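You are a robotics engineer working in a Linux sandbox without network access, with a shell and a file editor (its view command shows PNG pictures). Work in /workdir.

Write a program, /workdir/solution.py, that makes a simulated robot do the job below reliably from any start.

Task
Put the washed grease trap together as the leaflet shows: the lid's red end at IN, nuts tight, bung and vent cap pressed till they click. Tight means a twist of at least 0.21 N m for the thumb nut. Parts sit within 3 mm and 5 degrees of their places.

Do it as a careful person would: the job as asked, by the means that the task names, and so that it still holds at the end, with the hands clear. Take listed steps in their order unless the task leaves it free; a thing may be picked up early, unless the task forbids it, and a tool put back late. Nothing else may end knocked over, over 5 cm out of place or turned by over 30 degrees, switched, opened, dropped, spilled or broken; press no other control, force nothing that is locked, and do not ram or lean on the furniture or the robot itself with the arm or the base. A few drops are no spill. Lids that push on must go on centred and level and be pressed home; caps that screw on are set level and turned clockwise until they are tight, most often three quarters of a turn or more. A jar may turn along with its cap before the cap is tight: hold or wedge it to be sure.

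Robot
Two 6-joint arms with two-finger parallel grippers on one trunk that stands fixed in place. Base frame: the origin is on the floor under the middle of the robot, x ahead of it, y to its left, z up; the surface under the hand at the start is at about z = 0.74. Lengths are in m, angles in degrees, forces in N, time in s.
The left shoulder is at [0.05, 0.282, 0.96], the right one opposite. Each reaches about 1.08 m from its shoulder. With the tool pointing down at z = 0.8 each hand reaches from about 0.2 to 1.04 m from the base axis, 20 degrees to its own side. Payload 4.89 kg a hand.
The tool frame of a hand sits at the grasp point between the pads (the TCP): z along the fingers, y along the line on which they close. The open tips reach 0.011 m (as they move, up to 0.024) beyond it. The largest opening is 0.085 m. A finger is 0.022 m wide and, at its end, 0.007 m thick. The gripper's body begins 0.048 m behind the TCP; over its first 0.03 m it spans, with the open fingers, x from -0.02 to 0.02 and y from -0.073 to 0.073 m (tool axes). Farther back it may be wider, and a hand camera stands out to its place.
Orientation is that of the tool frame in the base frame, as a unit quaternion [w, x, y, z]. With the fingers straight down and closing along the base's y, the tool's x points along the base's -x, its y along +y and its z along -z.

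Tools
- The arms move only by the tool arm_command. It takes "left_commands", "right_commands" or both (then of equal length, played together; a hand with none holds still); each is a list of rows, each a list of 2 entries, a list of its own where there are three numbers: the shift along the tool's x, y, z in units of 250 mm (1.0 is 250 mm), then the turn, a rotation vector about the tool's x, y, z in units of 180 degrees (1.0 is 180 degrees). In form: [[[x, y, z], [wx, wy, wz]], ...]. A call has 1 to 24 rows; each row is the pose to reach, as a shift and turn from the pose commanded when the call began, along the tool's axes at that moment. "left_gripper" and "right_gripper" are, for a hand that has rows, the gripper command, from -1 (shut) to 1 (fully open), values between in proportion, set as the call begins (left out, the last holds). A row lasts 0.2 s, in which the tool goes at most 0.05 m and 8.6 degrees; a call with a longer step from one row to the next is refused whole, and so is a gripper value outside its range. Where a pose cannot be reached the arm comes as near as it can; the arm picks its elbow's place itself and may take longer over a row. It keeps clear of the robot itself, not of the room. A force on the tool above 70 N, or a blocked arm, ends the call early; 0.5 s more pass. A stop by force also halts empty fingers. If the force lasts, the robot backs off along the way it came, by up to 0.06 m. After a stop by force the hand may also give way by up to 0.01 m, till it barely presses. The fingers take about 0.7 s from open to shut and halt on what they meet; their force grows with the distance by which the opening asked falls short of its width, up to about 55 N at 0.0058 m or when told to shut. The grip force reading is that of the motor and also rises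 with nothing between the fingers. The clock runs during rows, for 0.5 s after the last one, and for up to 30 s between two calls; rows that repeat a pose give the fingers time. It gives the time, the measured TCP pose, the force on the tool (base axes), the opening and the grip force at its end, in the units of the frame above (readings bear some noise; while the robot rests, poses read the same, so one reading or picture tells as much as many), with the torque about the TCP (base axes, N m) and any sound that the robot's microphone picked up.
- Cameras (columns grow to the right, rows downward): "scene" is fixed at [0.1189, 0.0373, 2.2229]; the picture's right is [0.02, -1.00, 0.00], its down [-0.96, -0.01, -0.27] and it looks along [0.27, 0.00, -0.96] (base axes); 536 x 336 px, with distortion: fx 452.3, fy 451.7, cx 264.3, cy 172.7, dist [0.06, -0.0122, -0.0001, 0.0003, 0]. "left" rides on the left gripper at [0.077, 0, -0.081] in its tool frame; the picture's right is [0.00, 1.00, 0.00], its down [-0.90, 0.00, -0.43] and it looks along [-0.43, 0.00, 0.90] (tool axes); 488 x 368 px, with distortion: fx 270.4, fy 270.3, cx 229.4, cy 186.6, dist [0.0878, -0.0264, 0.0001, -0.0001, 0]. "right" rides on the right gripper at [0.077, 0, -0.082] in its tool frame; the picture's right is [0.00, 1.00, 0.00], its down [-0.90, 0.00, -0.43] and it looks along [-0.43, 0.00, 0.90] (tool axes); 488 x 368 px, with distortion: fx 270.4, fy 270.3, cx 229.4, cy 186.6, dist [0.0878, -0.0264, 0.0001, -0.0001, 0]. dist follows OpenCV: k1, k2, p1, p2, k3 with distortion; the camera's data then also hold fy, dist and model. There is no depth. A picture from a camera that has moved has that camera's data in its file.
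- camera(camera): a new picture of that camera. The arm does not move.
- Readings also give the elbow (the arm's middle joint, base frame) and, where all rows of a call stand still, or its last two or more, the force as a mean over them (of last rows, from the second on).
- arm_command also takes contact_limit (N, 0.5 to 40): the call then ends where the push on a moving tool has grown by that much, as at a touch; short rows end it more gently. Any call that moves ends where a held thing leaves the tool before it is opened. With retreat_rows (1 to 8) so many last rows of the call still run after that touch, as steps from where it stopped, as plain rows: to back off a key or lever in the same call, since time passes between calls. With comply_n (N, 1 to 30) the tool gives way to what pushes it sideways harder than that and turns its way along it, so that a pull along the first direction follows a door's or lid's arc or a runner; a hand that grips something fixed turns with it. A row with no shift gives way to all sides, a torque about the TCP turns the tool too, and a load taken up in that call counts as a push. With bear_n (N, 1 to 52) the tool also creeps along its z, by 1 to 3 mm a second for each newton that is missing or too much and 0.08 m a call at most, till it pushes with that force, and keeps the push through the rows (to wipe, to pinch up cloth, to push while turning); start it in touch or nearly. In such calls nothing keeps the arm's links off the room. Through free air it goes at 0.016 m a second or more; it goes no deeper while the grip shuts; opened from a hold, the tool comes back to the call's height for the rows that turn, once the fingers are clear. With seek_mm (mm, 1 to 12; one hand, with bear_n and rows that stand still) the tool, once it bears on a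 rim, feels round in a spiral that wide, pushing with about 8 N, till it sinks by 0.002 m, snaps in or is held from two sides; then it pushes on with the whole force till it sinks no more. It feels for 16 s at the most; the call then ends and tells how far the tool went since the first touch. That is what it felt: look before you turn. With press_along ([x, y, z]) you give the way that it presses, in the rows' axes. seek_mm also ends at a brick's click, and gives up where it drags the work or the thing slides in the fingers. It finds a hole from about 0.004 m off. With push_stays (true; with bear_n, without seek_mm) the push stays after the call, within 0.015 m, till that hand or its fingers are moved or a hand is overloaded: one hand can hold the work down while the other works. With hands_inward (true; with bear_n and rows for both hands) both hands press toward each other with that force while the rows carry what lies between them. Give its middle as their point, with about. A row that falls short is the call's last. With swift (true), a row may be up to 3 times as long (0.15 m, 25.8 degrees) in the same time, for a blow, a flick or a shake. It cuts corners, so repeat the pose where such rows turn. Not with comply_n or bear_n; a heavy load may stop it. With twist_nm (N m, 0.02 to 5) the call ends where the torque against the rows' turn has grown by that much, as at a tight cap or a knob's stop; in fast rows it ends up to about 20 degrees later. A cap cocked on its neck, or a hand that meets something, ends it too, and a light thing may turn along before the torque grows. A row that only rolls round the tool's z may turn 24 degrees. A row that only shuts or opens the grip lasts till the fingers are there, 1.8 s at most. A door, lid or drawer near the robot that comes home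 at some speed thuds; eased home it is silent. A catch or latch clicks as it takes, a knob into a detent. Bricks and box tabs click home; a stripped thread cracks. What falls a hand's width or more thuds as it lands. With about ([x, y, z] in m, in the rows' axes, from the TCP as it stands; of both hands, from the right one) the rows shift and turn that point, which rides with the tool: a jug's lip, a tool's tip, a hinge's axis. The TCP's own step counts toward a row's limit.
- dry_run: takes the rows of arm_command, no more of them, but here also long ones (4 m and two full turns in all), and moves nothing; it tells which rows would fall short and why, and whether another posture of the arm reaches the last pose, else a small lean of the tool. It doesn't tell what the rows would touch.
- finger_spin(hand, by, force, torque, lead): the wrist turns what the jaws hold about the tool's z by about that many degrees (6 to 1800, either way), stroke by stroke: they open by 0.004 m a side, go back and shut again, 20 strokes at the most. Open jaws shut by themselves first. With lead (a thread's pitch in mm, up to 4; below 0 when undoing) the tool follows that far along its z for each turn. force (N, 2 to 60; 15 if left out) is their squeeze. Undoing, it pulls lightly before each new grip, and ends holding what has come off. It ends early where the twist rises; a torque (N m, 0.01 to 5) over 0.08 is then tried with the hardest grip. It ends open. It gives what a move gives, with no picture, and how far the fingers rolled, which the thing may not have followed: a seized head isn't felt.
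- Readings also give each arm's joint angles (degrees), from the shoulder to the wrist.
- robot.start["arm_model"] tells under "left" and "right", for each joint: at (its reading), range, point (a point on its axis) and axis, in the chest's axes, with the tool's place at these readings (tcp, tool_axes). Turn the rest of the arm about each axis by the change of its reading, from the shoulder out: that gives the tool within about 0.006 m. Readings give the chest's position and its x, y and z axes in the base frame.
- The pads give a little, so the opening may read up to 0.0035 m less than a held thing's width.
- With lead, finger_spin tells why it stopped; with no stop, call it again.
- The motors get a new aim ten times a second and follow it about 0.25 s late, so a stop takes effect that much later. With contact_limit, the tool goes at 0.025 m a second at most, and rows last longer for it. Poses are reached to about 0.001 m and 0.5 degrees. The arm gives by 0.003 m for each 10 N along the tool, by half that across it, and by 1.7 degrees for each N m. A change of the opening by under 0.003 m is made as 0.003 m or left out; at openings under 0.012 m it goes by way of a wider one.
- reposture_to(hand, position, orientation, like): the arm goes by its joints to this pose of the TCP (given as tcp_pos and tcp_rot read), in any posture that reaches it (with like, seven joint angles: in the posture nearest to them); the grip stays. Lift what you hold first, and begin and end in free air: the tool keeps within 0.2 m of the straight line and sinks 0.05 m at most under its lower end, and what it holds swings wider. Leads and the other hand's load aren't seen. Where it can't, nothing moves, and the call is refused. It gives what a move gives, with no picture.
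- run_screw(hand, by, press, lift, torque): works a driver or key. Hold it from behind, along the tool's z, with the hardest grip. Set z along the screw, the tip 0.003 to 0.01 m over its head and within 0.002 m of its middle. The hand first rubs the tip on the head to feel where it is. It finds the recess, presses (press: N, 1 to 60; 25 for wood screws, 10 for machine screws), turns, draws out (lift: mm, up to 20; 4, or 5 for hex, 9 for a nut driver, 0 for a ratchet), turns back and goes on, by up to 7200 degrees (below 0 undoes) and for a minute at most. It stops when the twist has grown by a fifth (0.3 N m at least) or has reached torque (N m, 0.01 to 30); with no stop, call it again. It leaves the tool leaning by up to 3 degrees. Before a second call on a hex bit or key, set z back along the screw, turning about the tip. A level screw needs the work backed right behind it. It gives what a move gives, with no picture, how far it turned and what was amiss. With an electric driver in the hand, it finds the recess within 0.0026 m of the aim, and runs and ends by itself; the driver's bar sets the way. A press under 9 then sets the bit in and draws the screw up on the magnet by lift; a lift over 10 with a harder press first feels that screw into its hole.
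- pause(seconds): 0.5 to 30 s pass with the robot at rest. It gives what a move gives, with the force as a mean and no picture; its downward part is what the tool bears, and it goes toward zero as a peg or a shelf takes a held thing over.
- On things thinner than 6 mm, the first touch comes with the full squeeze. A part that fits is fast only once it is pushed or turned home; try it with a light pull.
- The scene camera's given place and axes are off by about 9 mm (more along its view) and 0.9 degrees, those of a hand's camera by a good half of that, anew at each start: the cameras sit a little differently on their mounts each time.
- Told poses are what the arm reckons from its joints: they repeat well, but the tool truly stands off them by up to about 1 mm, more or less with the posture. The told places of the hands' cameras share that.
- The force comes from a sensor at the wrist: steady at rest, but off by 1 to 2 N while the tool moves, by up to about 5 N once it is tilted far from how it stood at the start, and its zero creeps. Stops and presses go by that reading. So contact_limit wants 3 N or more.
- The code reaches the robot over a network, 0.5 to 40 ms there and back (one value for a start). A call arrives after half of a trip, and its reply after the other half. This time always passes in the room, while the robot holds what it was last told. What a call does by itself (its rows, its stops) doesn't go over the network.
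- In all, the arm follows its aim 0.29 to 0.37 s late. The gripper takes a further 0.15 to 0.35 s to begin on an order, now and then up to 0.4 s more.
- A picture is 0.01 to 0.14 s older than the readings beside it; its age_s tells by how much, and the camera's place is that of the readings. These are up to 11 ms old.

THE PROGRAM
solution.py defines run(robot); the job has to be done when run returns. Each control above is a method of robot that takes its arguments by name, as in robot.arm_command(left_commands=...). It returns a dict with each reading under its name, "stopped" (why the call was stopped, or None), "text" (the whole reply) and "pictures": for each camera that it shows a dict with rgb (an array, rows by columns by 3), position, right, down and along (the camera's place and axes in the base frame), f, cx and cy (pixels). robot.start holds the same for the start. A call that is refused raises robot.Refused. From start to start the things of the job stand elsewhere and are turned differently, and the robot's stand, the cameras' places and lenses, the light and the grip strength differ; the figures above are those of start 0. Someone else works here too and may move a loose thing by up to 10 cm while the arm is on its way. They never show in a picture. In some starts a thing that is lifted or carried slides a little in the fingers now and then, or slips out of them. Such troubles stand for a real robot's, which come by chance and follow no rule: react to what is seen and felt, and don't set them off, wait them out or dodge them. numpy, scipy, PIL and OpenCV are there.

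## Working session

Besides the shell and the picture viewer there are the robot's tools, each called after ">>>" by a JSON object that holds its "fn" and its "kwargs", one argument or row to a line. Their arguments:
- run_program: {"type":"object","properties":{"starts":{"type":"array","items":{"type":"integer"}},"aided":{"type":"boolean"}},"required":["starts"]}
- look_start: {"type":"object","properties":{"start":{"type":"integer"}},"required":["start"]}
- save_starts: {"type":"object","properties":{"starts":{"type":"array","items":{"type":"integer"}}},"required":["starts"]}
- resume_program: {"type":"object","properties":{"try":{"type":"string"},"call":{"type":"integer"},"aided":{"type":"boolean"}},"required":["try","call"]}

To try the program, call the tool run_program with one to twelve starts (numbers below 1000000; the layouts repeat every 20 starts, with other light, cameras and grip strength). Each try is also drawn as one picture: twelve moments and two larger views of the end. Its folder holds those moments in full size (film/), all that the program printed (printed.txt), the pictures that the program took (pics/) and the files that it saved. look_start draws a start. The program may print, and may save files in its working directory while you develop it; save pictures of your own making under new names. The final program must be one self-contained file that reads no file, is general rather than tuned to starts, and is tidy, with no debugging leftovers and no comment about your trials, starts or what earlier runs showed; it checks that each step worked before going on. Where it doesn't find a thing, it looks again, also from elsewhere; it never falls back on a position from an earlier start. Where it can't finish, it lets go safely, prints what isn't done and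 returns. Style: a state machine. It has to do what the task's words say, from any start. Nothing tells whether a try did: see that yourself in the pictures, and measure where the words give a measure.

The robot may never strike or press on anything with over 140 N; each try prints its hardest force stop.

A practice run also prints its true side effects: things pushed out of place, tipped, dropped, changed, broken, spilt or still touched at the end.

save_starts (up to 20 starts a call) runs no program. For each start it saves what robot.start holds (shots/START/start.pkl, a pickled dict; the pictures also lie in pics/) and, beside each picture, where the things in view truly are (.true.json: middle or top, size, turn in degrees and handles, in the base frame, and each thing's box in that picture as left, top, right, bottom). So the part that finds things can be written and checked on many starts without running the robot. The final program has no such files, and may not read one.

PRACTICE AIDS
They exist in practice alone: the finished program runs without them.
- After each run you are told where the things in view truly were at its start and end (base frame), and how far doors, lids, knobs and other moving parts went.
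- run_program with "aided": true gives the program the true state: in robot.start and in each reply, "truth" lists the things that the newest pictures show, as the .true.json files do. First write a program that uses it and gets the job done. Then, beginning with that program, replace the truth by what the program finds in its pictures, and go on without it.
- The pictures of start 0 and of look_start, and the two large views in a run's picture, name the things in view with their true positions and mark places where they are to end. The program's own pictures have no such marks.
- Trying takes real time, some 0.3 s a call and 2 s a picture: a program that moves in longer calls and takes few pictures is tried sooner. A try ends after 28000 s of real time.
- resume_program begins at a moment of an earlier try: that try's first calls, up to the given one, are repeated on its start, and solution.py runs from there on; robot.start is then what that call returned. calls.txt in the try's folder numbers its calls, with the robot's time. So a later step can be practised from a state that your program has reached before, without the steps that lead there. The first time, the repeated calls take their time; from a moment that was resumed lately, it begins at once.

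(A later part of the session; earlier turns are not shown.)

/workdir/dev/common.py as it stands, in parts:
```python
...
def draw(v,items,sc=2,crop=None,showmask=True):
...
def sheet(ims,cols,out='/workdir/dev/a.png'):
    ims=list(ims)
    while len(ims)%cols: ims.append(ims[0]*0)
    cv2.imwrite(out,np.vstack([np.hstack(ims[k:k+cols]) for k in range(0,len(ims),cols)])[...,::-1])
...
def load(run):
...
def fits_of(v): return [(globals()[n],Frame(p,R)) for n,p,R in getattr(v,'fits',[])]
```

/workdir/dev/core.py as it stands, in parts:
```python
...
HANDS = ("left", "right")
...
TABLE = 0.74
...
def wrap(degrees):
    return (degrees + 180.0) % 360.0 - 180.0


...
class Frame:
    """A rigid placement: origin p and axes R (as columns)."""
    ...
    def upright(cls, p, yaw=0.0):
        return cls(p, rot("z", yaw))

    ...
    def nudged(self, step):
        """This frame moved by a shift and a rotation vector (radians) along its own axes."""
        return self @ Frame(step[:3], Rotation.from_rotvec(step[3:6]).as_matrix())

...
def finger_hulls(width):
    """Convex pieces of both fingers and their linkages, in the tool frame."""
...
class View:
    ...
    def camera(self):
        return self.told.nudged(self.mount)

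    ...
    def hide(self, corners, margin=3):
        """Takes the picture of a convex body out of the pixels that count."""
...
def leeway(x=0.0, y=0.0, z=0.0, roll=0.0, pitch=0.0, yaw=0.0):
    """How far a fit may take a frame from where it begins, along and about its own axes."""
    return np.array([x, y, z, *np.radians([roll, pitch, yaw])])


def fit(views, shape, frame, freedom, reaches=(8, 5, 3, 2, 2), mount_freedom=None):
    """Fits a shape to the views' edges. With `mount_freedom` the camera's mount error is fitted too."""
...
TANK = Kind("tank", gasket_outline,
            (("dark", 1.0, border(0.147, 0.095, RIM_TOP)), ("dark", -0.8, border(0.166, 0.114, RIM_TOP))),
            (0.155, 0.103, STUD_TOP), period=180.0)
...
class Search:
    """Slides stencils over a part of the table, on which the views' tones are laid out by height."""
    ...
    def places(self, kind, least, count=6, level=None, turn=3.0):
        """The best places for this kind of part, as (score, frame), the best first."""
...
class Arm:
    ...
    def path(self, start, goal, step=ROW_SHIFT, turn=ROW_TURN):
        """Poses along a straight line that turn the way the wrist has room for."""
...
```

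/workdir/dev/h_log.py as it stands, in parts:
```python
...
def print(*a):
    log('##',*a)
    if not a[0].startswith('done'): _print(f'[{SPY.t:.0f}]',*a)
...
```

```bash
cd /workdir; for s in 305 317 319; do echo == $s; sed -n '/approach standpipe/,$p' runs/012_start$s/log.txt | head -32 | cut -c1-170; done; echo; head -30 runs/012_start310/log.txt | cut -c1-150
```

```text
== 305
[48] approach standpipe on the outlet stub
[48]    plan right yaw 0 pitch 0.0 cost 5
[59]    fit pipe 0.98/116 d=[-0.1 -0.1  0. ] 0.0 err [ 0.3 -0.8  0. ]
[59] grip 
[64]    fit pipe 0.72/116 d=[0.3 0.3 0. ] 0.0 err [-0.1 -0.5  0. ]
[66] carry 
[73]    fit pipe 0.81/72 d=[ 0.  -0.1 -0.3] 0.0 err [-0.3  0.5  0.2]
[73]    fit pipe 0.81/72 d=[ 4.  -0.1 -0.3] 0.0 err [-0.2  0.5  0.2]
[73]    fit pipe 0.80/73 d=[-3.9 -0.1 -0.4] 0.0 err [-0.4  0.5  0.3]
[73]    fit pipe 0.33/76 d=[-0.3 -0.2  0.5] 0.0 err [0.  0.3 5.4]
[73]    fit gasket 0.99/87 d=[0.1 0.2 0. ] -0.1 err [ 0.6 -0.3  0. ] -0.2
[73] insert 
[78]    feel True [ 95.8  -0.2 109. ] F=[-0.3  0.6 -0.1] T=[-1.  5. -3.]
[79]    feel True [ 95.7   0.1 107.6] F=[-1.1  1.8 -3. ] T=[ 8.  3. -1.]
[81]    bear 20.0 [ 95.6   0.2 104.2] F=[ 2.1 -1.5 17.9] T=[ -2.9 -18.    0. ] 
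[84] check 
[90]    feel True [ 94.4   0.6 133.4] F=[ 0.  -0.1  1.3] T=[ 6.  9. -1.]
[92]    bear 25.0 [ 94.5   0.8 123.7] F=[ 0.6 -1.4 17.4] T=[-2.  2. -2.] 
[95]    bear 38.0 [ 94.7   1.  120.8] F=[ 6.9 -6.7 36.6] T=[-37.   -0.1  -2. ] 
[96] ## standpipe on the outlet stub: it slipped out of the fingers
[96] recover 
[98] survey 
[126]    stock [('lid', 534, 467), ('baske', 446, -91), ('rack', 544, -275), ('bung', 341, 7), ('hood', 321, -282), ('thumb', 304, 297), ('thumb', 377, 87), ('thumb', 369
[126] ## standpipe on the outlet stub: the standpipe is not in sight
[126] recover 
[126] survey 
[154]    stock [('lid', 534, 467), ('baske', 446, -91), ('rack', 565, -245), ('bung', 341, 7), ('hood', 321, -283), ('thumb', 370, 175), ('thumb', 354, 232), ('thumb', 37
[154] ## standpipe on the outlet stub: the standpipe is not in sight
[154] recover 
[154] survey 
[183]    stock [('lid', 534, 467), ('baske', 446, -90), ('rack', 556, -269), ('bung', 342, 7), ('hood', 322, -283), ('thumb', 354, 232), ('thumb', 304, 298), ('thumb', 36
[183] ## standpipe on the outlet stub: the standpipe is not in sight
== 317
[48] approach standpipe on the outlet stub
[48]    plan right yaw 30 pitch 0.0 cost 5
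[58]    fit pipe 0.98/116 d=[1.1 0.  0. ] 0.0 err [ 0.2  0.4 -0. ]
[58] grip 
[63]    fit pipe 0.81/116 d=[0.2 0.2 0. ] 0.0 err [-0.   0.4 -0. ]
[65] carry 
[72]    fit pipe 0.75/70 d=[ 0.2  0.2 -0.3] 0.0 err [-0.   0.3 -0.3]
[72]    fit pipe 0.76/68 d=[ 4.1  0.2 -0.2] 0.0 err [ 0.1  0.3 -0.4]
[72]    fit pipe 0.75/70 d=[-3.7  0.1 -0.4] 0.0 err [-0.1  0.3 -0.2]
[72]    fit pipe 0.33/72 d=[0.2 0.  0.1] 0.0 err [-0.1  0.2  5.2]
[72]    fit gasket 0.98/108 d=[0.2 0.2 0. ] -0.0 err [-0.  1. -0.] 0.1
[72] insert 
[80]    feel False [ 95.    0.  108.8] F=[ 0.5 -0.3  2.7] T=[ 2.6 -8.8  4. ]
[81]    feel True [ 94.9   0.6 106.9] F=[-0.3  2.3 -3.4] T=[ 2.2 12.2  1. ]
[83]    bear 20.0 [ 94.7   0.8 104.2] F=[ 2.6 -3.1 17.9] T=[-14. -30.   0.] 
[85] check 
[91]    feel True [ 94.4   0.2 133.6] F=[ 0.1 -0.4  1.6] T=[1.9 2.1 1. ]
[93]    bear 25.0 [ 93.8   0.4 124.4] F=[ 0.5 -1.4 18. ] T=[-10.2 -12.7   3. ] 
[95]    bear 38.0 [ 94.7   0.8 121.2] F=[ 6.9 -5.1 37.2] T=[-46.5 -23.2   5. ] 
[96] ## standpipe on the outlet stub: the right arm fell short of its aim
[96] recover 
[98] inspect 
[105]    fit gasket 0.96/259 d=[-0.4 -0.2  0. ] 0.0 err [ 1.2  0.5 -0.1] 0.1
[105] check 
[116]    feel True [ 94.9   0.7 121.9] F=[-1.   0.2  1.3] T=[ -5.7 -19.4   2. ]
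[118]    bear 25.0 [ 95.    0.9 121.6] F=[ 5.7 -3.1 24.3] T=[-28.1 -29.    3. ] 
[119] ## standpipe on the outlet stub: the right arm fell short of its aim
[119] recover 
[120] inspect 
[128]    fit gasket 0.95/258 d=[0.1 0.1 0. ] -0.0 err [ 1.1  0.4 -0.1] 0.1
[128] check 
[138]    feel True [ 95.1  -0.6 121.7] F=[-0.1 -0.1  1. ] T=[3.9 2.3 3. ]
== 319
[49] approach standpipe on the outlet stub
[49]    plan right yaw 30 pitch 0.0 cost 4
[60]    fit pipe 0.98/116 d=[0.1 0.4 0. ] 0.0 err [ 1.7 -1.  -0. ]
[60] grip 
[65]    fit pipe 0.78/116 d=[-0.  -0.1  0. ] 0.0 err [ 1.8 -1.  -0. ]
[67] carry 
[74]    fit pipe 0.84/65 d=[ 0.6 -0.9  0.4] 0.0 err [ 1.7  0.6 -0.1]
[74]    fit pipe 0.84/65 d=[ 4.5 -0.9  0.5] 0.0 err [ 1.8  0.6 -0.1]
[74]    fit pipe 0.84/65 d=[-3.4 -1.   0.3] 0.0 err [1.7 0.6 0. ]
[74]    fit pipe 0.37/70 d=[ 0.5 -1.  -0.2] 0.0 err [1.8 0.5 6.5]
[74]    fit gasket 0.95/86 d=[0.6 0.2 0. ] -0.1 err [1.8 0.3 0. ] -0.4
[74] insert 
[78]    feel True [ 95.    0.1 109.4] F=[-0.6 -0.2  1. ] T=[ 5.9 -9.1 -1. ]
[79]    feel True [ 95.3  -0.1 109.3] F=[-1.1 -0.1  0.6] T=[14.1  6.9 -1. ]
[82]    bear 20.0 [ 95.    0.3 104.9] F=[-0.2 -1.6 17.9] T=[ 2.1 12.   0. ] 
[85] check 
[91]    feel True [ 94.4   0.6 134.2] F=[-0.5 -0.2  1.2] T=[ 3.9 -7.   1. ]
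[93]    bear 25.0 [ 94.4   0.5 125.2] F=[-0.2 -1.1 18.2] T=[-7.1 -5.9  2. ] 
[94] ## standpipe on the outlet stub: stopped in row 3 (right hand): the force on the tool passed its limit at 70 N (the readings are from after the stop); the commanded 
[94] recover 
[96] inspect 
[103]    fit gasket 0.93/230 d=[-0.6 -0.4  0. ] 0.1 err [ 0.9 -1.1 -0. ] -0.3
[103] check 
[114]    feel True [ 94.7   0.1 121.5] F=[-0.7  0.   1.3] T=[-0.1 -8.   0. ]
[116]    bear 25.0 [ 94.8   0.4 121.1] F=[ 4.4 -4.5 25.8] T=[-17.2 -17.8   0. ] 
[117] ## done: standpipe on the outlet stub
[117] next_step 
[117] approach hood on the standpipe
[117]    plan left yaw 300 pitch 0.0 cost 6
[122] ## hood on the standpipe: the right arm fell short of its aim
[122] recover 
[122] survey 

[0] find_tank 
[18] ## standpipe on the outlet stub: the pictures of the tank do not agree
[18] recover 
[18] find_tank 
[33] ## standpipe on the outlet stub: the pictures of the tank do not agree
[33] recover 
[33] find_tank 
[47] ## standpipe on the outlet stub: the pictures of the tank do not agree
[47] recover 
[47] find_tank 
[62] ## standpipe on the outlet stub: the pictures of the tank do not agree
[62] recover 
[62] withdraw 
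[65] ## not done: standpipe on the outlet stub
[65] ## not done: hood on the standpipe
[65] ## not done: weir in the middle slot
[65] ## not done: baffle in the slot towards OUT
[65] ## not done: baffle in the slot towards IN
[65] ## not done: basket on its ledges
[65] ## not done: lid with its red end at IN
[65] ## not done: thumb nut 1 tight
[65] ## not done: thumb nut 2 tight
[65] ## not done: thumb nut 3 tight
[65] ## not done: thumb nut 4 tight
[65] ## not done: bung clicked in
[65] ## not done: vent cap clicked on
```

```bash
cd /workdir && sed -n '1,42p' runs/012_start307/log.txt | cut -c1-150; grep -n -B3 -A1 "fell short" runs/012_start31[36]/log.txt | cut -c1-170;  sed -n '/approach thumb nut 1/,$p' runs/012_start319/log.txt | cut -c1-170 | head -60
```

```text
[0] find_tank 
[16]    mount [-3.3  3.2 -3.7  0.3  0.2 -0.4] [596.1 163.1 740. ] 5.0
[32]    mount [-4.1  2.4  2.1 -0.2 -0.1 -0.3] [595.9 163.2 740. ] 5.0
[48]    stock [('lid', 518, 509), ('baske', 664, -50), ('rack', 583, -197), ('bung', 349, 57), ('hood', 376, -202), ('stand', 450, -9), ('thumb', 374,
[48] next_step 
[48] approach standpipe on the outlet stub
[48]    plan right yaw 30 pitch 10.0 cost 12
[60]    fit pipe 0.98/116 d=[ 0.5 -0.7  0. ] 0.0 err [-0.3 -0.6  0.1]
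[60] grip 
[65]    fit pipe 0.69/116 d=[0.4 0.2 0. ] 0.0 err [-0.7 -0.6  0.1]
[68] carry 
[74]    fit pipe 0.41/67 d=[-1.6 -1.3  1.6] 0.0 err [ -2.6  -0.8 -11.4] tilt 2
[74]    fit pipe 0.34/70 d=[ 2.2 -1.3 -1.1] 0.0 err [-1.9 -0.8 -8.1] tilt 2
[74]    fit pipe 0.28/70 d=[-1.1 -0.  -1.7] 0.0 err [-6.5  0.5 -8.1] tilt 2
[74]    fit pipe 0.42/69 d=[-2.6 -1.4  2.1] 0.0 err [-1.7 -0.8 -6.1] tilt 2
[74]    fit gasket 0.89/62 d=[-0.3 -0.7  0. ] 0.1 err [ 0.5 -1.5 -0.1] 0.1
[74] insert 
[78]    feel True [ 95.8   0.9 118.8] F=[-0.3  1.   1.2] T=[-7.3 -3.4 -2. ]
[80]    bear 6.0 [ 96.    1.  118.8] F=[-0.6  2.3  5.5] T=[ 12.6 -16.2  -1. ] 
[87]    feel True [ 97.   -0.6 118.8] F=[-1.9  3.6  0.6] T=[14.5  4.7 -2. ]
[88]    bear 6.0 [ 96.7  -0.6 118.8] F=[-1.5  7.4  5.3] T=[36.7  6.7 -4. ] 
[95]    feel True [ 92.   -0.5 118.1] F=[ 1.9 -2.2  0.1] T=[-16.4 -25.6  -1. ]
[97]    bear 6.0 [ 92.   -0.6 118.1] F=[ 0.9 -2.5  5.7] T=[-32.8 -19.1   0. ] 
[104]    feel True [ 95.    2.4 118.2] F=[-4.2  0.3  1.7] T=[-12.6  27.2  -2. ]
[105]    bear 6.0 [ 95.    2.1 118.2] F=[-7.3 -0.6  3.9] T=[-21.1  44.1  -6. ] 
[112]    feel True [ 95.6  -2.4 118.2] F=[-0.5  3.1  0.5] T=[ 9.3 -7.9  1. ]
[114]    bear 6.0 [ 95.7  -2.3 118.1] F=[-2.9  3.5  4.3] T=[13.2 12.9 -4. ] 
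[121]    feel True [ 99.6   0.2 118. ] F=[-0.8 -1.9  0.8] T=[-16.    0.4  -2. ]
[123]    bear 6.0 [ 99.3   0.6 118. ] F=[-3.8 -5.4  5.3] T=[-32.  24.   1.] 
[130]    feel True [ 91.7   0.3 118.4] F=[ 2.1  2.2 -0.4] T=[ 1.3 -8.1 -3. ]
[131]    bear 6.0 [ 92.1   0.4 118.4] F=[0.6 1.7 5.2] T=[ 8.5 -5.8  0. ] 
[138]    feel True [ 98.2   1.9 117.9] F=[-5.   0.2  2.4] T=[-5.9 23.6 -3. ]
[140]    bear 6.0 [ 98.2   1.7 117.9] F=[-8.   0.1  4.5] T=[-24.6  39.4  -7. ] 
[147]    feel True [ 92.   -2.5 120.6] F=[0.7 0.4 0.7] T=[ -9.6 -17.2  -2. ]
[149]    bear 6.0 [ 93.3  -2.7 118.3] F=[ 2.5 -0.2  4. ] T=[-16.5 -27.6  -3. ] 
[156]    feel True [ 93.3   1.3 118. ] F=[-0.1 -0.5  1.7] T=[-11.1  -1.    0. ]
[157]    bear 6.0 [ 93.5   1.3 118. ] F=[-2.6  0.   4.6] T=[-20.7  15.9  -4. ] 
[164]    feel True [ 98.   -2.5 118.3] F=[-3.2  2.8 -1.2] T=[-4.6  4.4 -3. ]
[166]    bear 6.0 [ 97.8  -2.5 118.3] F=[-5.5  2.7  4.3] T=[-3.7 25.4 -5. ] 
[173]    feel True [ 95.9   3.5 118.3] F=[ 1.6 -1.4 -0.8] T=[-21.5 -16.1  -5. ]
[175]    bear 6.0 [ 95.6   3.4 118.2] F=[ 2.1 -3.3  6.1] T=[-38.4 -24.7  -5. ] 
[182]    feel True [ 94.6  -2.3 118.5] F=[-1.1  1.2  0.4] T=[-8.1 -0.3 -3. ]
runs/012_start313/log.txt-290-[1472]    feel True [-100.3   -0.4  183.6] F=[ 1.5 -0.3  1.9] T=[ 3.1 21.   1. ]
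runs/012_start313/log.txt-291-[1474]    bear 25.0 [-100.2   -0.1  183.2] F=[ 1.1 -5.2 24.3] T=[-12.9  20.    0. ] 
runs/012_start313/log.txt-292-[1476]    bear 38.0 [-100.1   -0.7  182.2] F=[ 1.2 -7.9 38. ] T=[-22.9  24.1   1. ] snap
runs/012_start313/log.txt:293:[1477] ## bung clicked in: the left arm fell short of its aim
runs/012_start313/log.txt-294-[1477] recover 
--
runs/012_start316/log.txt-284-[1532]    bear 25.0 [-99.9   0.5 184.1] F=[-0.6 -5.9 25.2] T=[-3.8  6.2  3. ] 
runs/012_start316/log.txt-285-[1534]    bear 38.0 [-99.8   0.4 184. ] F=[-1.7 -9.1 39.4] T=[-9.5 11.4  4. ] 
runs/012_start316/log.txt-286-[1536]    bear 50.0 [-99.8  -0.2 182.9] F=[ -3.1 -11.4  49.9] T=[-26.7   8.1   2. ] snap
runs/012_start316/log.txt:287:[1537] ## bung clicked in: the left arm fell short of its aim
runs/012_start316/log.txt-288-[1537] recover 
[475] approach thumb nut 1 tight
[475]    plan left yaw 300 pitch 0.0 cost 4
[490]    fit nut 0.27/56 d=[ 3.3 -0.4  0. ] 0.0 err [-430.1  142.6    0.7]
[490] ## thumb nut 1 tight: the thumb nut is not where it was
[490] recover 
[492] survey 
[505]    stock [('rack', 565, -212), ('bung', 262, 4), ('thumb', 290, 213), ('thumb', 249, 155), ('thumb', 291, 275), ('thumb', 251, 365), ('vent ', 233, -103)]
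[505] approach thumb nut 1 tight
[505]    plan right yaw 60 pitch 0.0 cost 3
[525]    fit nut 0.70/56 d=[-0.7 -1.2  0. ] 0.0 err [ 1.   0.1 -0. ]
[525] grip 
[533]    fit nut 0.95/56 d=[0.1 0.  0. ] 0.0 err [ 0.9 -0.   0. ]
[534] carry 
[541]    fit nut 1.00/41 d=[ 0.  -0.9  1.3] 0.0 err [ 1.7 -0.8 -0.8]
[541]    fit nut 0.98/41 d=[ 3.9 -0.9  1.5] 0.0 err [ 1.9 -0.8 -1. ]
[541]    fit nut 0.98/43 d=[-3.6 -0.9  0.9] 0.0 err [ 1.3 -0.8 -0.4]
[541]    fit nut 0.98/43 d=[ 0.6 -0.9  6.8] 0.0 err [ 1.2 -0.8 -0.2]
[541]    fit lid 0.90/45 d=[ 1.  -0.5  0. ] 0.1 err [ 0.7 -1.1  0. ] -0.3
[541] insert 
[549]    feel True [108.6  93.  179.1] F=[-1.1 -0.7  0.2] T=[  6.8 -13.1   2. ]
[550]    feel True [108.6  93.  179.1] F=[-0.9 -1.4  1.6] T=[ 11.9 -11.1   2. ]
[553] tighten 
[555]    fit nut 0.89/56 d=[-0.8 -0.8  0.6] 0.0 err [ 1.2 -1.  -0.6]
[630]    spin 1050.0 None [108.   93.9 177.2] F=[-0.6 -0.5  0.2] T=[  4.9 -11.1   0. ]
[694]    spin 900.0 None [108.1  93.9 175.5] F=[ 0.2 -1.2  0.2] T=[14.  -0.2  0. ]
[731]    spin 232.0 the twist at the wrist rose to the torque asked for [108.   93.8 175.9] F=[-0.6 -1.   0.2] T=[ 13.9 -11.2   0. ]
[734] check 
[743]    feel True [110.   94.1 184.9] F=[-0.3 -0.9  1.9] T=[10.9 -6.1  2. ]
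[744]    bear 5.0 [110.1  94.1 184.8] F=[-0.  -1.4  5.1] T=[ 6.9 -9.1  0. ] 
[745] ## done: thumb nut 1 tight
[745] next_step 
[745] approach thumb nut 2 tight
[745]    plan right yaw 60 pitch 0.0 cost 4
[752] ## thumb nut 2 tight: the right arm fell short of its aim
[752] recover 
[753] survey 
[767]    stock [('rack', 565, -212), ('bung', 262, 8)]
[767] ## thumb nut 2 tight: the thumb nut is not in sight
[767] recover 
[767] survey 
[778]    stock [('rack', 565, -209), ('bung', 262, 4), ('thumb', 291, 276), ('thumb', 290, 215), ('thumb', 251, 365), ('vent ', 233, -103)]
[778] approach thumb nut 2 tight
[778]    plan right yaw 60 pitch 0.0 cost 4
[787] ## thumb nut 2 tight: the right arm fell short of its aim
[787] recover 
[787] survey 
[801]    stock [('rack', 562, -209), ('bung', 262, 4), ('thumb', 251, 365), ('thumb', 291, 276), ('thumb', 290, 215), ('vent ', 232, -103)]
[801] approach thumb nut 2 tight
[801]    plan right yaw 60 pitch 0.0 cost 4
[813] ## thumb nut 2 tight: the right arm fell short of its aim
[813] recover 
[813] withdraw 
[818] ## not done: thumb nut 2 tight
[818] ## not done: thumb nut 3 tight
[818] ## not done: thumb nut 4 tight
[818] ## not done: bung clicked in
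[818] ## not done: vent cap clicked on
```

```bash
cd /workdir/dev && cat > s3.py <<'EOF'
from common import *
V=load('012_start310')
print([(round(v.t),v.state) for v in V][:12], V[0].mount*([1e3]*3+[57.3]*3))
T=Frame.upright((.677,.131,TABLE),-88.)
ims=[draw(v,[(empty_tank_outline,T)],sc=1) for v in V[:5]]
V=load('012_start319')
sel=[v for v in V if 485<v.t<500 or 750<v.t<770 ]
print([(round(v.t),v.state,v.hand) for v in sel])
ims+=[draw(v,fits_of(v)[:1],sc=1) for v in sel[:7]]
sheet(ims,4)
EOF
python3 s3.py; grep stock ../runs/012_start319/log.txt | head -3
```

```text
[(6, 'find_tank'), (8, 'find_tank'), (12, 'find_tank'), (15, 'find_tank'), (18, 'find_tank'), (21, 'find_tank'), (23, 'find_tank'), (26, 'find_tank'), (29, 'find_tank'), (33, 'find_tank'), (35, 'find_tank'), (37, 'find_tank')] [ 0.11 10.58  6.44  1.14 -0.67  0.52]
[(490, 'approach', 'left'), (496, 'survey', 'left'), (498, 'survey', 'left'), (758, 'survey', 'right'), (760, 'survey', 'right'), (766, 'survey', 'left'), (767, 'survey', 'left'), (770, 'survey', 'left')]
[49]    stock [('lid', 445, 516), ('baske', 454, -64), ('rack', 592, -242), ('bung', 261, 6), ('hood', 316, -263), ('stand', 327, -156), ('thumb', 248, 154), ('thumb', 291, 215), ('thumb', 249, 364), ('thumb', 291, 276), ('vent ', 233, -103), ('baffl', 566, -213), ('baffl', 585, -248), ('weir', 546, -174)]
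[151]    stock [('lid', 445, 515), ('baske', 454, -66), ('rack', 592, -263), ('bung', 262, 4), ('hood', 316, -264), ('thumb', 250, 365), ('thumb', 248, 156), ('thumb', 290, 275), ('thumb', 583, -147), ('vent ', 233, -103), ('baffl', 585, -248), ('baffl', 566, -213), ('weir', 545, -175)]
[505]    stock [('rack', 565, -212), ('bung', 262, 4), ('thumb', 290, 213), ('thumb', 249, 155), ('thumb', 291, 275), ('thumb', 251, 365), ('vent ', 233, -103)]
```

View /workdir/dev/a.png

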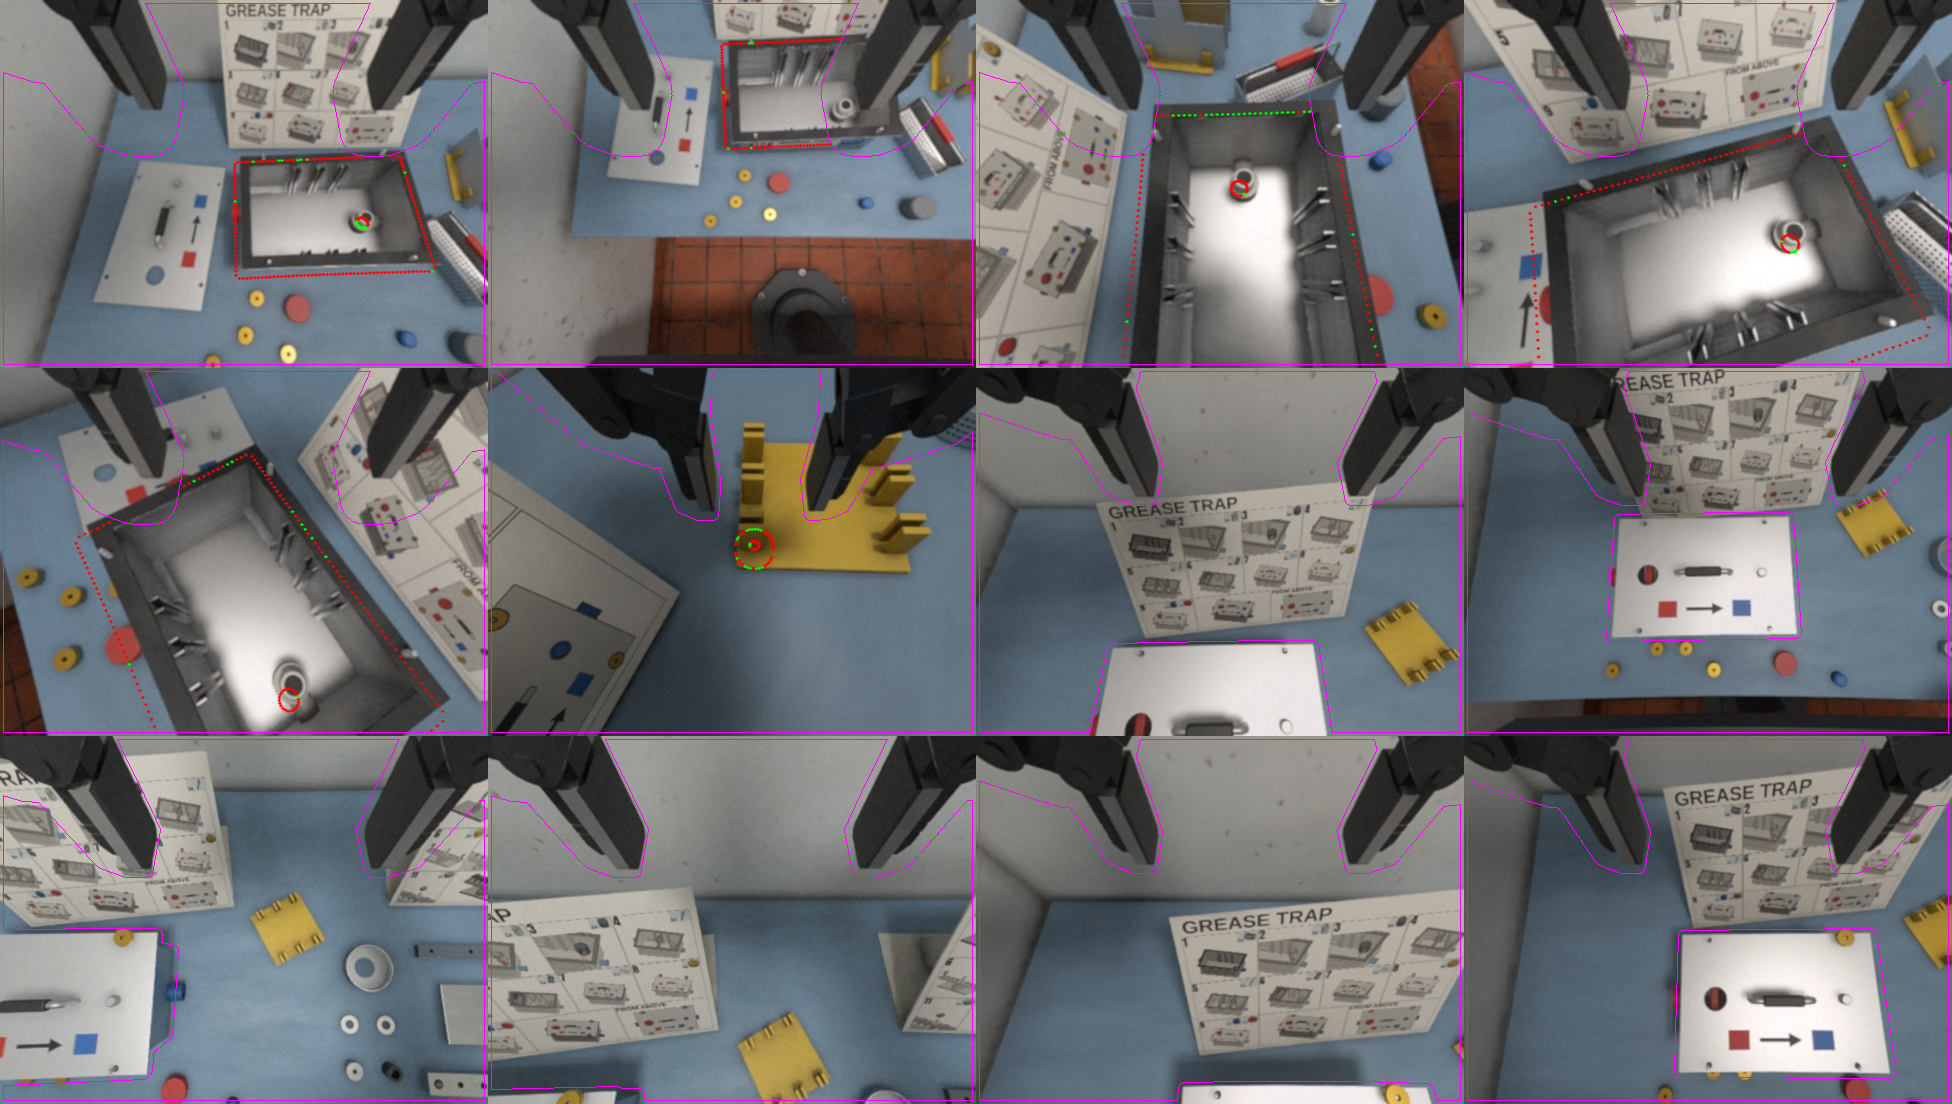

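```bash
cd /workdir/dev && cat > t12.py <<'EOF'
from common import *
import os
def tank_truth(V):
    for v in V:
        for t in v.truth:
            if t['name']=='grease trap tank': return Frame.upright(t['centre'][:2]+[TABLE],t['yaw'])
def sets():
    for d in sorted(glob.glob('/workdir/runs/01[12]_*')):
        V=load(os.path.basename(d)); T=tank_truth(V)
        for h in HANDS:
            W=[v for v in V if v.state=='find_tank' and v.hand==h][:5]
            if len(W)==5 and W[1].camera.p[2]>1.3>W[2].camera.p[2]: yield d[-3:],h,W,T
if __name__=='__main__':
  rng=np.random.default_rng(0)
  for s,h,W,T in sets():
    m0=W[0].mount.copy(); out=[]
    for reaches in((14,10,7,5,3),(30,22,16,11,7,5,3),(40,30,22,16,11,7,5,3)):
        ok=[]
        for k in range(4):
            m=np.zeros(6); told=[v.told for v in W]
            e=rng.normal(size=6)*leeway(.003,.003,.004,.4,.4,.4)*(k>0)
            for v in W: v.mount=m; v.told=v.told.nudged(e)
            f0=T.nudged(rng.normal(size=6)*leeway(.005,.005,yaw=1.5))
            r=fit(W,gasket_outline,f0,leeway(.01,.01,yaw=2.),reaches,leeway(.006,.006,.01,.7,.7,.7))
            ok.append(f'{r.score:.2f}')
            if k==0: mm=m*([1e3]*3+[57.3]*3); ee=(r.frame.p-T.p)[:2]*1e3
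            for v,t in zip(W,told): v.told=t
        out.append(' '.join(ok))
    print(s,h[0],' | '.join(out),mm.round(1),ee.round(1))
EOF
time python3 t12.py
```

```text
rt0 l 0.00 0.00 0.00 0.13 | 0.00 0.24 0.58 0.12 | 0.14 0.00 0.00 0.64 [ 5.8 -4.   4.  -0.   0.2  0.8] [-14.1  -1.5]
rt0 r 0.00 0.00 0.00 0.00 | 0.00 0.00 0.48 0.04 | 0.51 0.51 0.00 0.00 [ 5.1 -8.7 -2.5  0.8  0.3 -1.8] [31.6  5.2]
305 l 0.35 0.10 0.38 0.00 | 0.36 0.35 0.38 0.00 | 0.00 0.36 0.44 0.00 [0. 0. 0. 0. 0. 0.] [-2.4 -4. ]
305 r 0.00 0.50 0.46 0.00 | 0.00 0.00 0.35 0.00 | 0.16 0.00 0.00 0.00 [ 1.4  1.3  3.6 -0.   0.2 -0.2] [-6.4 -3.4]
307 l 0.00 0.00 0.22 0.26 | 0.14 0.24 0.00 0.26 | 0.00 0.18 0.19 0.23 [0. 0. 0. 0. 0. 0.] [-0.4  1.8]
307 r 0.00 0.00 0.00 0.00 | 0.18 0.23 0.00 0.00 | 0.00 0.00 0.00 0.39 [0. 0. 0. 0. 0. 0.] [-2.1 -4.7]
308 l 0.00 0.32 0.34 0.20 | 0.32 0.28 0.26 0.29 | 0.00 0.24 0.27 0.00 [0. 0. 0. 0. 0. 0.] [-1.4 -1.6]
308 r 0.00 0.00 0.33 0.25 | 0.10 0.26 0.29 0.26 | 0.00 0.00 0.23 0.23 [0. 0. 0. 0. 0. 0.] [ 1.6 -6.2]
309 l 0.00 0.06 0.00 0.25 | 0.28 0.26 0.28 0.26 | 0.00 0.00 0.29 0.20 [0. 0. 0. 0. 0. 0.] [ 4.6 -4.1]
309 r 0.00 0.00 0.00 0.00 | 0.00 0.00 0.00 0.41 | 0.00 0.11 0.00 0.18 [0. 0. 0. 0. 0. 0.] [-3.7  4.1]
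310 l 0.96 0.97 0.96 0.96 | 0.97 0.97 0.96 0.96 | 0.96 0.97 0.97 0.96 [ 2.8 -5.5  0.7  0.8  0.1  0.1] [ 0.  -0.6]
313 l 0.00 0.00 0.48 0.10 | 0.12 0.35 0.00 0.09 | 0.15 0.11 0.19 0.00 [ 0.4 -0.5  1.6  0.1 -0.  -0. ] [-6.2 -4.5]
313 r 0.00 0.00 0.00 0.46 | 0.00 0.04 0.20 0.00 | 0.00 0.00 0.44 0.49 [0. 0. 0. 0. 0. 0.] [2.8 2.8]
314 l 0.00 0.00 0.00 0.17 | 0.00 0.43 0.00 0.00 | 0.00 0.00 0.00 0.00 [0. 0. 0. 0. 0. 0.] [-0.6  4.5]
314 r 0.32 0.36 0.00 0.22 | 0.10 0.39 0.22 0.31 | 0.15 0.15 0.37 0.33 [-2.1 -3.4  7.7  0.2 -0.2 -0.2] [1.8 4.6]
315 l 0.00 0.12 0.07 0.17 | 0.00 0.13 0.11 0.15 | 0.00 0.10 0.22 0.00 [0. 0. 0. 0. 0. 0.] [-2.1  1. ]
315 r 0.00 0.10 0.00 0.08 | 0.00 0.00 0.00 0.00 | 0.00 0.12 0.17 0.10 [-0.7  0.2  1.4 -0.  -0.1 -0. ] [-0.2 -6.3]
316 l 0.00 0.21 0.00 0.09 | 0.18 0.09 0.09 0.00 | 0.17 0.13 0.00 0.26 [-0.   6.5  4.4 -0.3 -0.1  0.3] [-16.   19.3]
316 r 0.00 0.00 0.00 0.00 | 0.00 0.18 0.00 0.00 | 0.00 0.12 0.16 0.00 [0. 0. 0. 0. 0. 0.] [0.3 2.2]
317 l 0.00 0.00 0.00 0.00 | 0.00 0.39 0.00 0.00 | 0.00 0.23 0.23 0.00 [0. 0. 0. 0. 0. 0.] [-0. -1.]
317 r 0.00 0.72 0.00 0.00 | 0.00 0.58 0.00 0.27 | 0.00 0.08 0.96 0.36 [0. 0. 0. 0. 0. 0.] [-3.3 -4.9]
318 l 0.30 0.00 0.21 0.00 | 0.00 0.19 0.32 0.59 | 0.00 0.00 0.27 0.00 [0. 0. 0. 0. 0. 0.] [ 4.1 -7.5]
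318 r 0.17 0.00 0.13 0.00 | 0.00 0.00 0.00 0.12 | 0.41 0.11 0.15 0.00 [-1.8 -1.6  0.5  0.1 -0.2  0.2] [13.2 -0.2]
319 l 0.31 0.34 0.00 0.20 | 0.29 0.37 0.60 0.37 | 0.29 0.25 0.28 0.20 [ 0.8 -7.8 -8.3  0.8 -0.1 -0.1] [-10.    9.4]
319 r 0.25 0.00 0.00 0.00 | 0.00 0.29 0.28 0.00 | 0.08 0.00 0.00 0.06 [-0.7 -2.8 -2.3  0.2 -0.  -0.1] [-16.2   7.3]
real	0m10.173s
user	0m10.157s
sys	0m0.208s
```

```bash
cd /workdir/dev && cat >> common.py <<'EOF'
def unmask(v,margin=3):
    v.free=np.zeros(v.light.shape[:2],np.uint8); v.free[3:-3,3:-3]=1
    for piece in finger_hulls(v.width): v.hide(v.tool(piece),margin)
    return v
EOF
cat > t13.py <<'EOF'
from t12 import *
for s,h,W,T in sets():
    m=np.zeros(6)
    for v in W: v.mount=m; unmask(v,22)
    o=''
    if h=='left':
        sc,f=Search(W[:2],pixel=.004).places(TANK,.3,1)[0]; o=f'search {sc:.2f} err {(f.p-T.p)[:2]*1e3} {wrap(2*(f.yaw-T.yaw))/2:.1f}'
    else: f=T
    out=[]
    for reaches in((14,10,7,5,3),(30,22,16,11,7,5,3)):
        m[:]=0; r=fit(W,gasket_outline,f,leeway(.01,.01,yaw=2.),reaches,leeway(.006,.006,.01,.7,.7,.7)); out.append(f'{r.score:.2f}')
    print(s,h[0],*out,(m*([1e3]*3+[57.3]*3)).round(1),((r.frame.p-T.p)[:2]*1e3).round(1),o)
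EOF
python3 t13.py
```

```text
rt0 l 0.94 0.93 [-2.6 -2.5 -0.8 -0.4 -0.4  0.2] [0.1 0.2] search 0.95 err [-2.  5.] -1.0
rt0 r 0.96 0.96 [ 4.8 -1.1  2.1  0.6  0.4  0.1] [ 1.2 -1.1] 
305 l 0.95 0.95 [ 4.5  7.3  1.1  0.  -0.3 -0.1] [ 0.7 -0.9] search 0.94 err [-7. -2.] 0.0
305 r 0.96 0.96 [-3.4 -0.9  4.5 -0.2 -0.4  0.1] [ 0.2 -0.7] 
307 l 0.93 0.93 [-3.4  3.2 -3.7  0.3  0.2 -0.4] [ 0.1 -0.9] search 0.91 err [0. 4.] 1.0
307 r 0.95 0.95 [-4.   2.4  2.1 -0.2 -0.1 -0.3] [-0.1 -0.8] 
308 l 0.93 0.93 [ 2.8  2.2 -5.5  0.4  0.1  0.4] [ 0.4 -0.9] search 0.97 err [ 3. -7.] 0.0
308 r 0.94 0.93 [-2.7  1.9  1.5  0.2  0.   0.9] [-0.6 -0.6] 
309 l 0.96 0.96 [ 0.5  4.3 -3.  -0.4  0.  -0.1] [0.5 1.1] search 0.86 err [-9.  7.] 1.0
309 r 0.95 0.95 [ 0.2  1.3  0.4 -0.4  0.4  0.3] [ 0.2 -0.6] 
310 l 0.96 0.96 [ 2.8 -5.5  0.7  0.8  0.1  0.1] [ 0.  -0.6] search 0.90 err [11.  1.] -2.0
313 l 0.92 0.93 [-1.   1.8  3.2  0.1 -0.4  0.4] [0.6 1.1] search 0.98 err [-3.  6.] 0.0
313 r 0.94 0.94 [ 0.6  2.8  0.3 -0.1 -0.1  0.1] [ 1.5 -0.7] 
314 l 0.91 0.91 [ 0.3 -1.2  4.7  0.4  0.1 -0.1] [-0.5 -1.4] search 0.96 err [4. 4.] -2.0
314 r 0.92 0.92 [-6.1  3.6 -9.7  0.3 -0.  -0.4] [ 0.4 -0.6] 
315 l 0.95 0.95 [ 1.2  0.6  5.8 -0.4 -0.3 -0.3] [0.5 1.1] search 0.95 err [0. 2.] -1.0
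315 r 0.96 0.96 [ 6.2  3.5  4.1  0.3  0.3 -0.2] [0. 1.] 
316 l 0.95 0.95 [-2.9  1.8 -9.   0.4  0.3  0.4] [1.  0.2] search 0.93 err [4. 1.] 0.0
316 r 0.96 0.96 [-2.5 -0.1  5.1 -0.1 -0.3 -0.1] [-0.5 -0.5] 
317 l 0.94 0.94 [-0.   0.3  3.2 -0.2  0.2  0.1] [-0.2  1.3] search 0.97 err [-3.  2.] 1.0
317 r 0.91 0.91 [ 0.7  0.9  0.  -0.1 -0.4  0.9] [-1.1  0.1] 
318 l 0.95 0.95 [ 0.4  0.4 -2.8 -0.4  0.4 -0.2] [-1.3  0.5] search 0.92 err [-7. -4.] 1.0
318 r 0.95 0.95 [-1.  -4.8  0.1  0.4  0.  -0.3] [-0.  -0.4] 
319 l 0.93 0.93 [ 6.2 -2.5 -7.5 -0.5  0.1  0.1] [ 0.2 -0.1] search 0.94 err [ 1. -6.] -1.0
319 r 0.94 0.94 [0.5 3.  5.9 0.1 0.2 0.2] [-0.5 -1.2] 
```

```bash
cd /workdir/dev && cat > t14.py <<'EOF'
from t12 import *
V=load('012_start310'); T=tank_truth(V)
for k in range(4):
    W=V[5*k:5*k+5]; m=np.zeros(6)
    for v in W: v.mount=m; unmask(v,22)
    sc,frame=Search(W[:2],pixel=.004).places(TANK,.3,1)[0]; print(f'search {sc:.2f} err {(frame.p-T.p)[:2]*1e3} {wrap(2*(frame.yaw-T.yaw))/2:.1f}')
    close,wide=W[2:],W[:2]
    slack, mount_slack = leeway(0.01, 0.01, yaw=2.0), leeway(0.006, 0.006, 0.01, 0.7, 0.7, 0.7)
    for reaches in((14,10,7,5,3),(30,22,16,11,7,5,3)):
      m[:]=0
      r = fit(close + wide, gasket_outline, frame, slack, reaches, mount_slack); fr=r.frame
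      ways = [fr @ Frame.upright((0.0, 0.0, 0.0), turn) for turn in (0.0, 180.0)]
      stubs = [fit(close, stub_outline, way, leeway(0.002, 0.002), (4, 3, 2)).score for way in ways]
      fr = ways[int(np.argmax(stubs))]
      fr = fit(close + wide, empty_tank_outline, fr, slack, (4, 3, 2, 2), mount_slack).frame
      agreement = [fit([view], gasket_outline, fr, leeway(1e-4, 1e-4), (2,)).score for view in close]
      print(round(r.score,2),np.round(stubs,2),np.round(agreement,2),m*([1e3]*3+[57.3]*3))
EOF
python3 t14.py
```

```text
search 0.90 err [11.  1.] -2.0
0.96 [0. 1.] [0.99 0.93 0.96] [ 2.77 -5.5   0.67  0.77  0.06  0.1 ]
0.96 [0. 1.] [0.99 0.93 0.96] [ 2.76 -5.53  0.67  0.77  0.06  0.11]
search 0.79 err [15. -7.] 1.0
0.75 [0.   0.34] [0.36 0.95 0.76] [-2.18  8.26  5.83  0.63 -0.28  0.72]
0.94 [0. 1.] [0.99 0.95 0.95] [ 2.82 -5.3   0.67  0.79  0.06  0.07]
search 0.95 err [11. -7.] 1.0
0.62 [0.   0.35] [0.36 0.9  0.72] [-0.28 10.7   6.19  1.15 -0.56  0.34]
0.93 [0. 1.] [0.99 0.94 0.96] [ 2.89 -4.99  0.72  0.84  0.05 -0.05]
search 0.95 err [15. -3.] 1.0
0.75 [0.   0.34] [0.36 0.93 0.74] [ 0.08 10.56  6.42  1.14 -0.66  0.52]
0.94 [0. 1.] [0.98 0.95 0.97] [ 3.56 -4.82  0.86  0.88 -0.07  0.1 ]
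```

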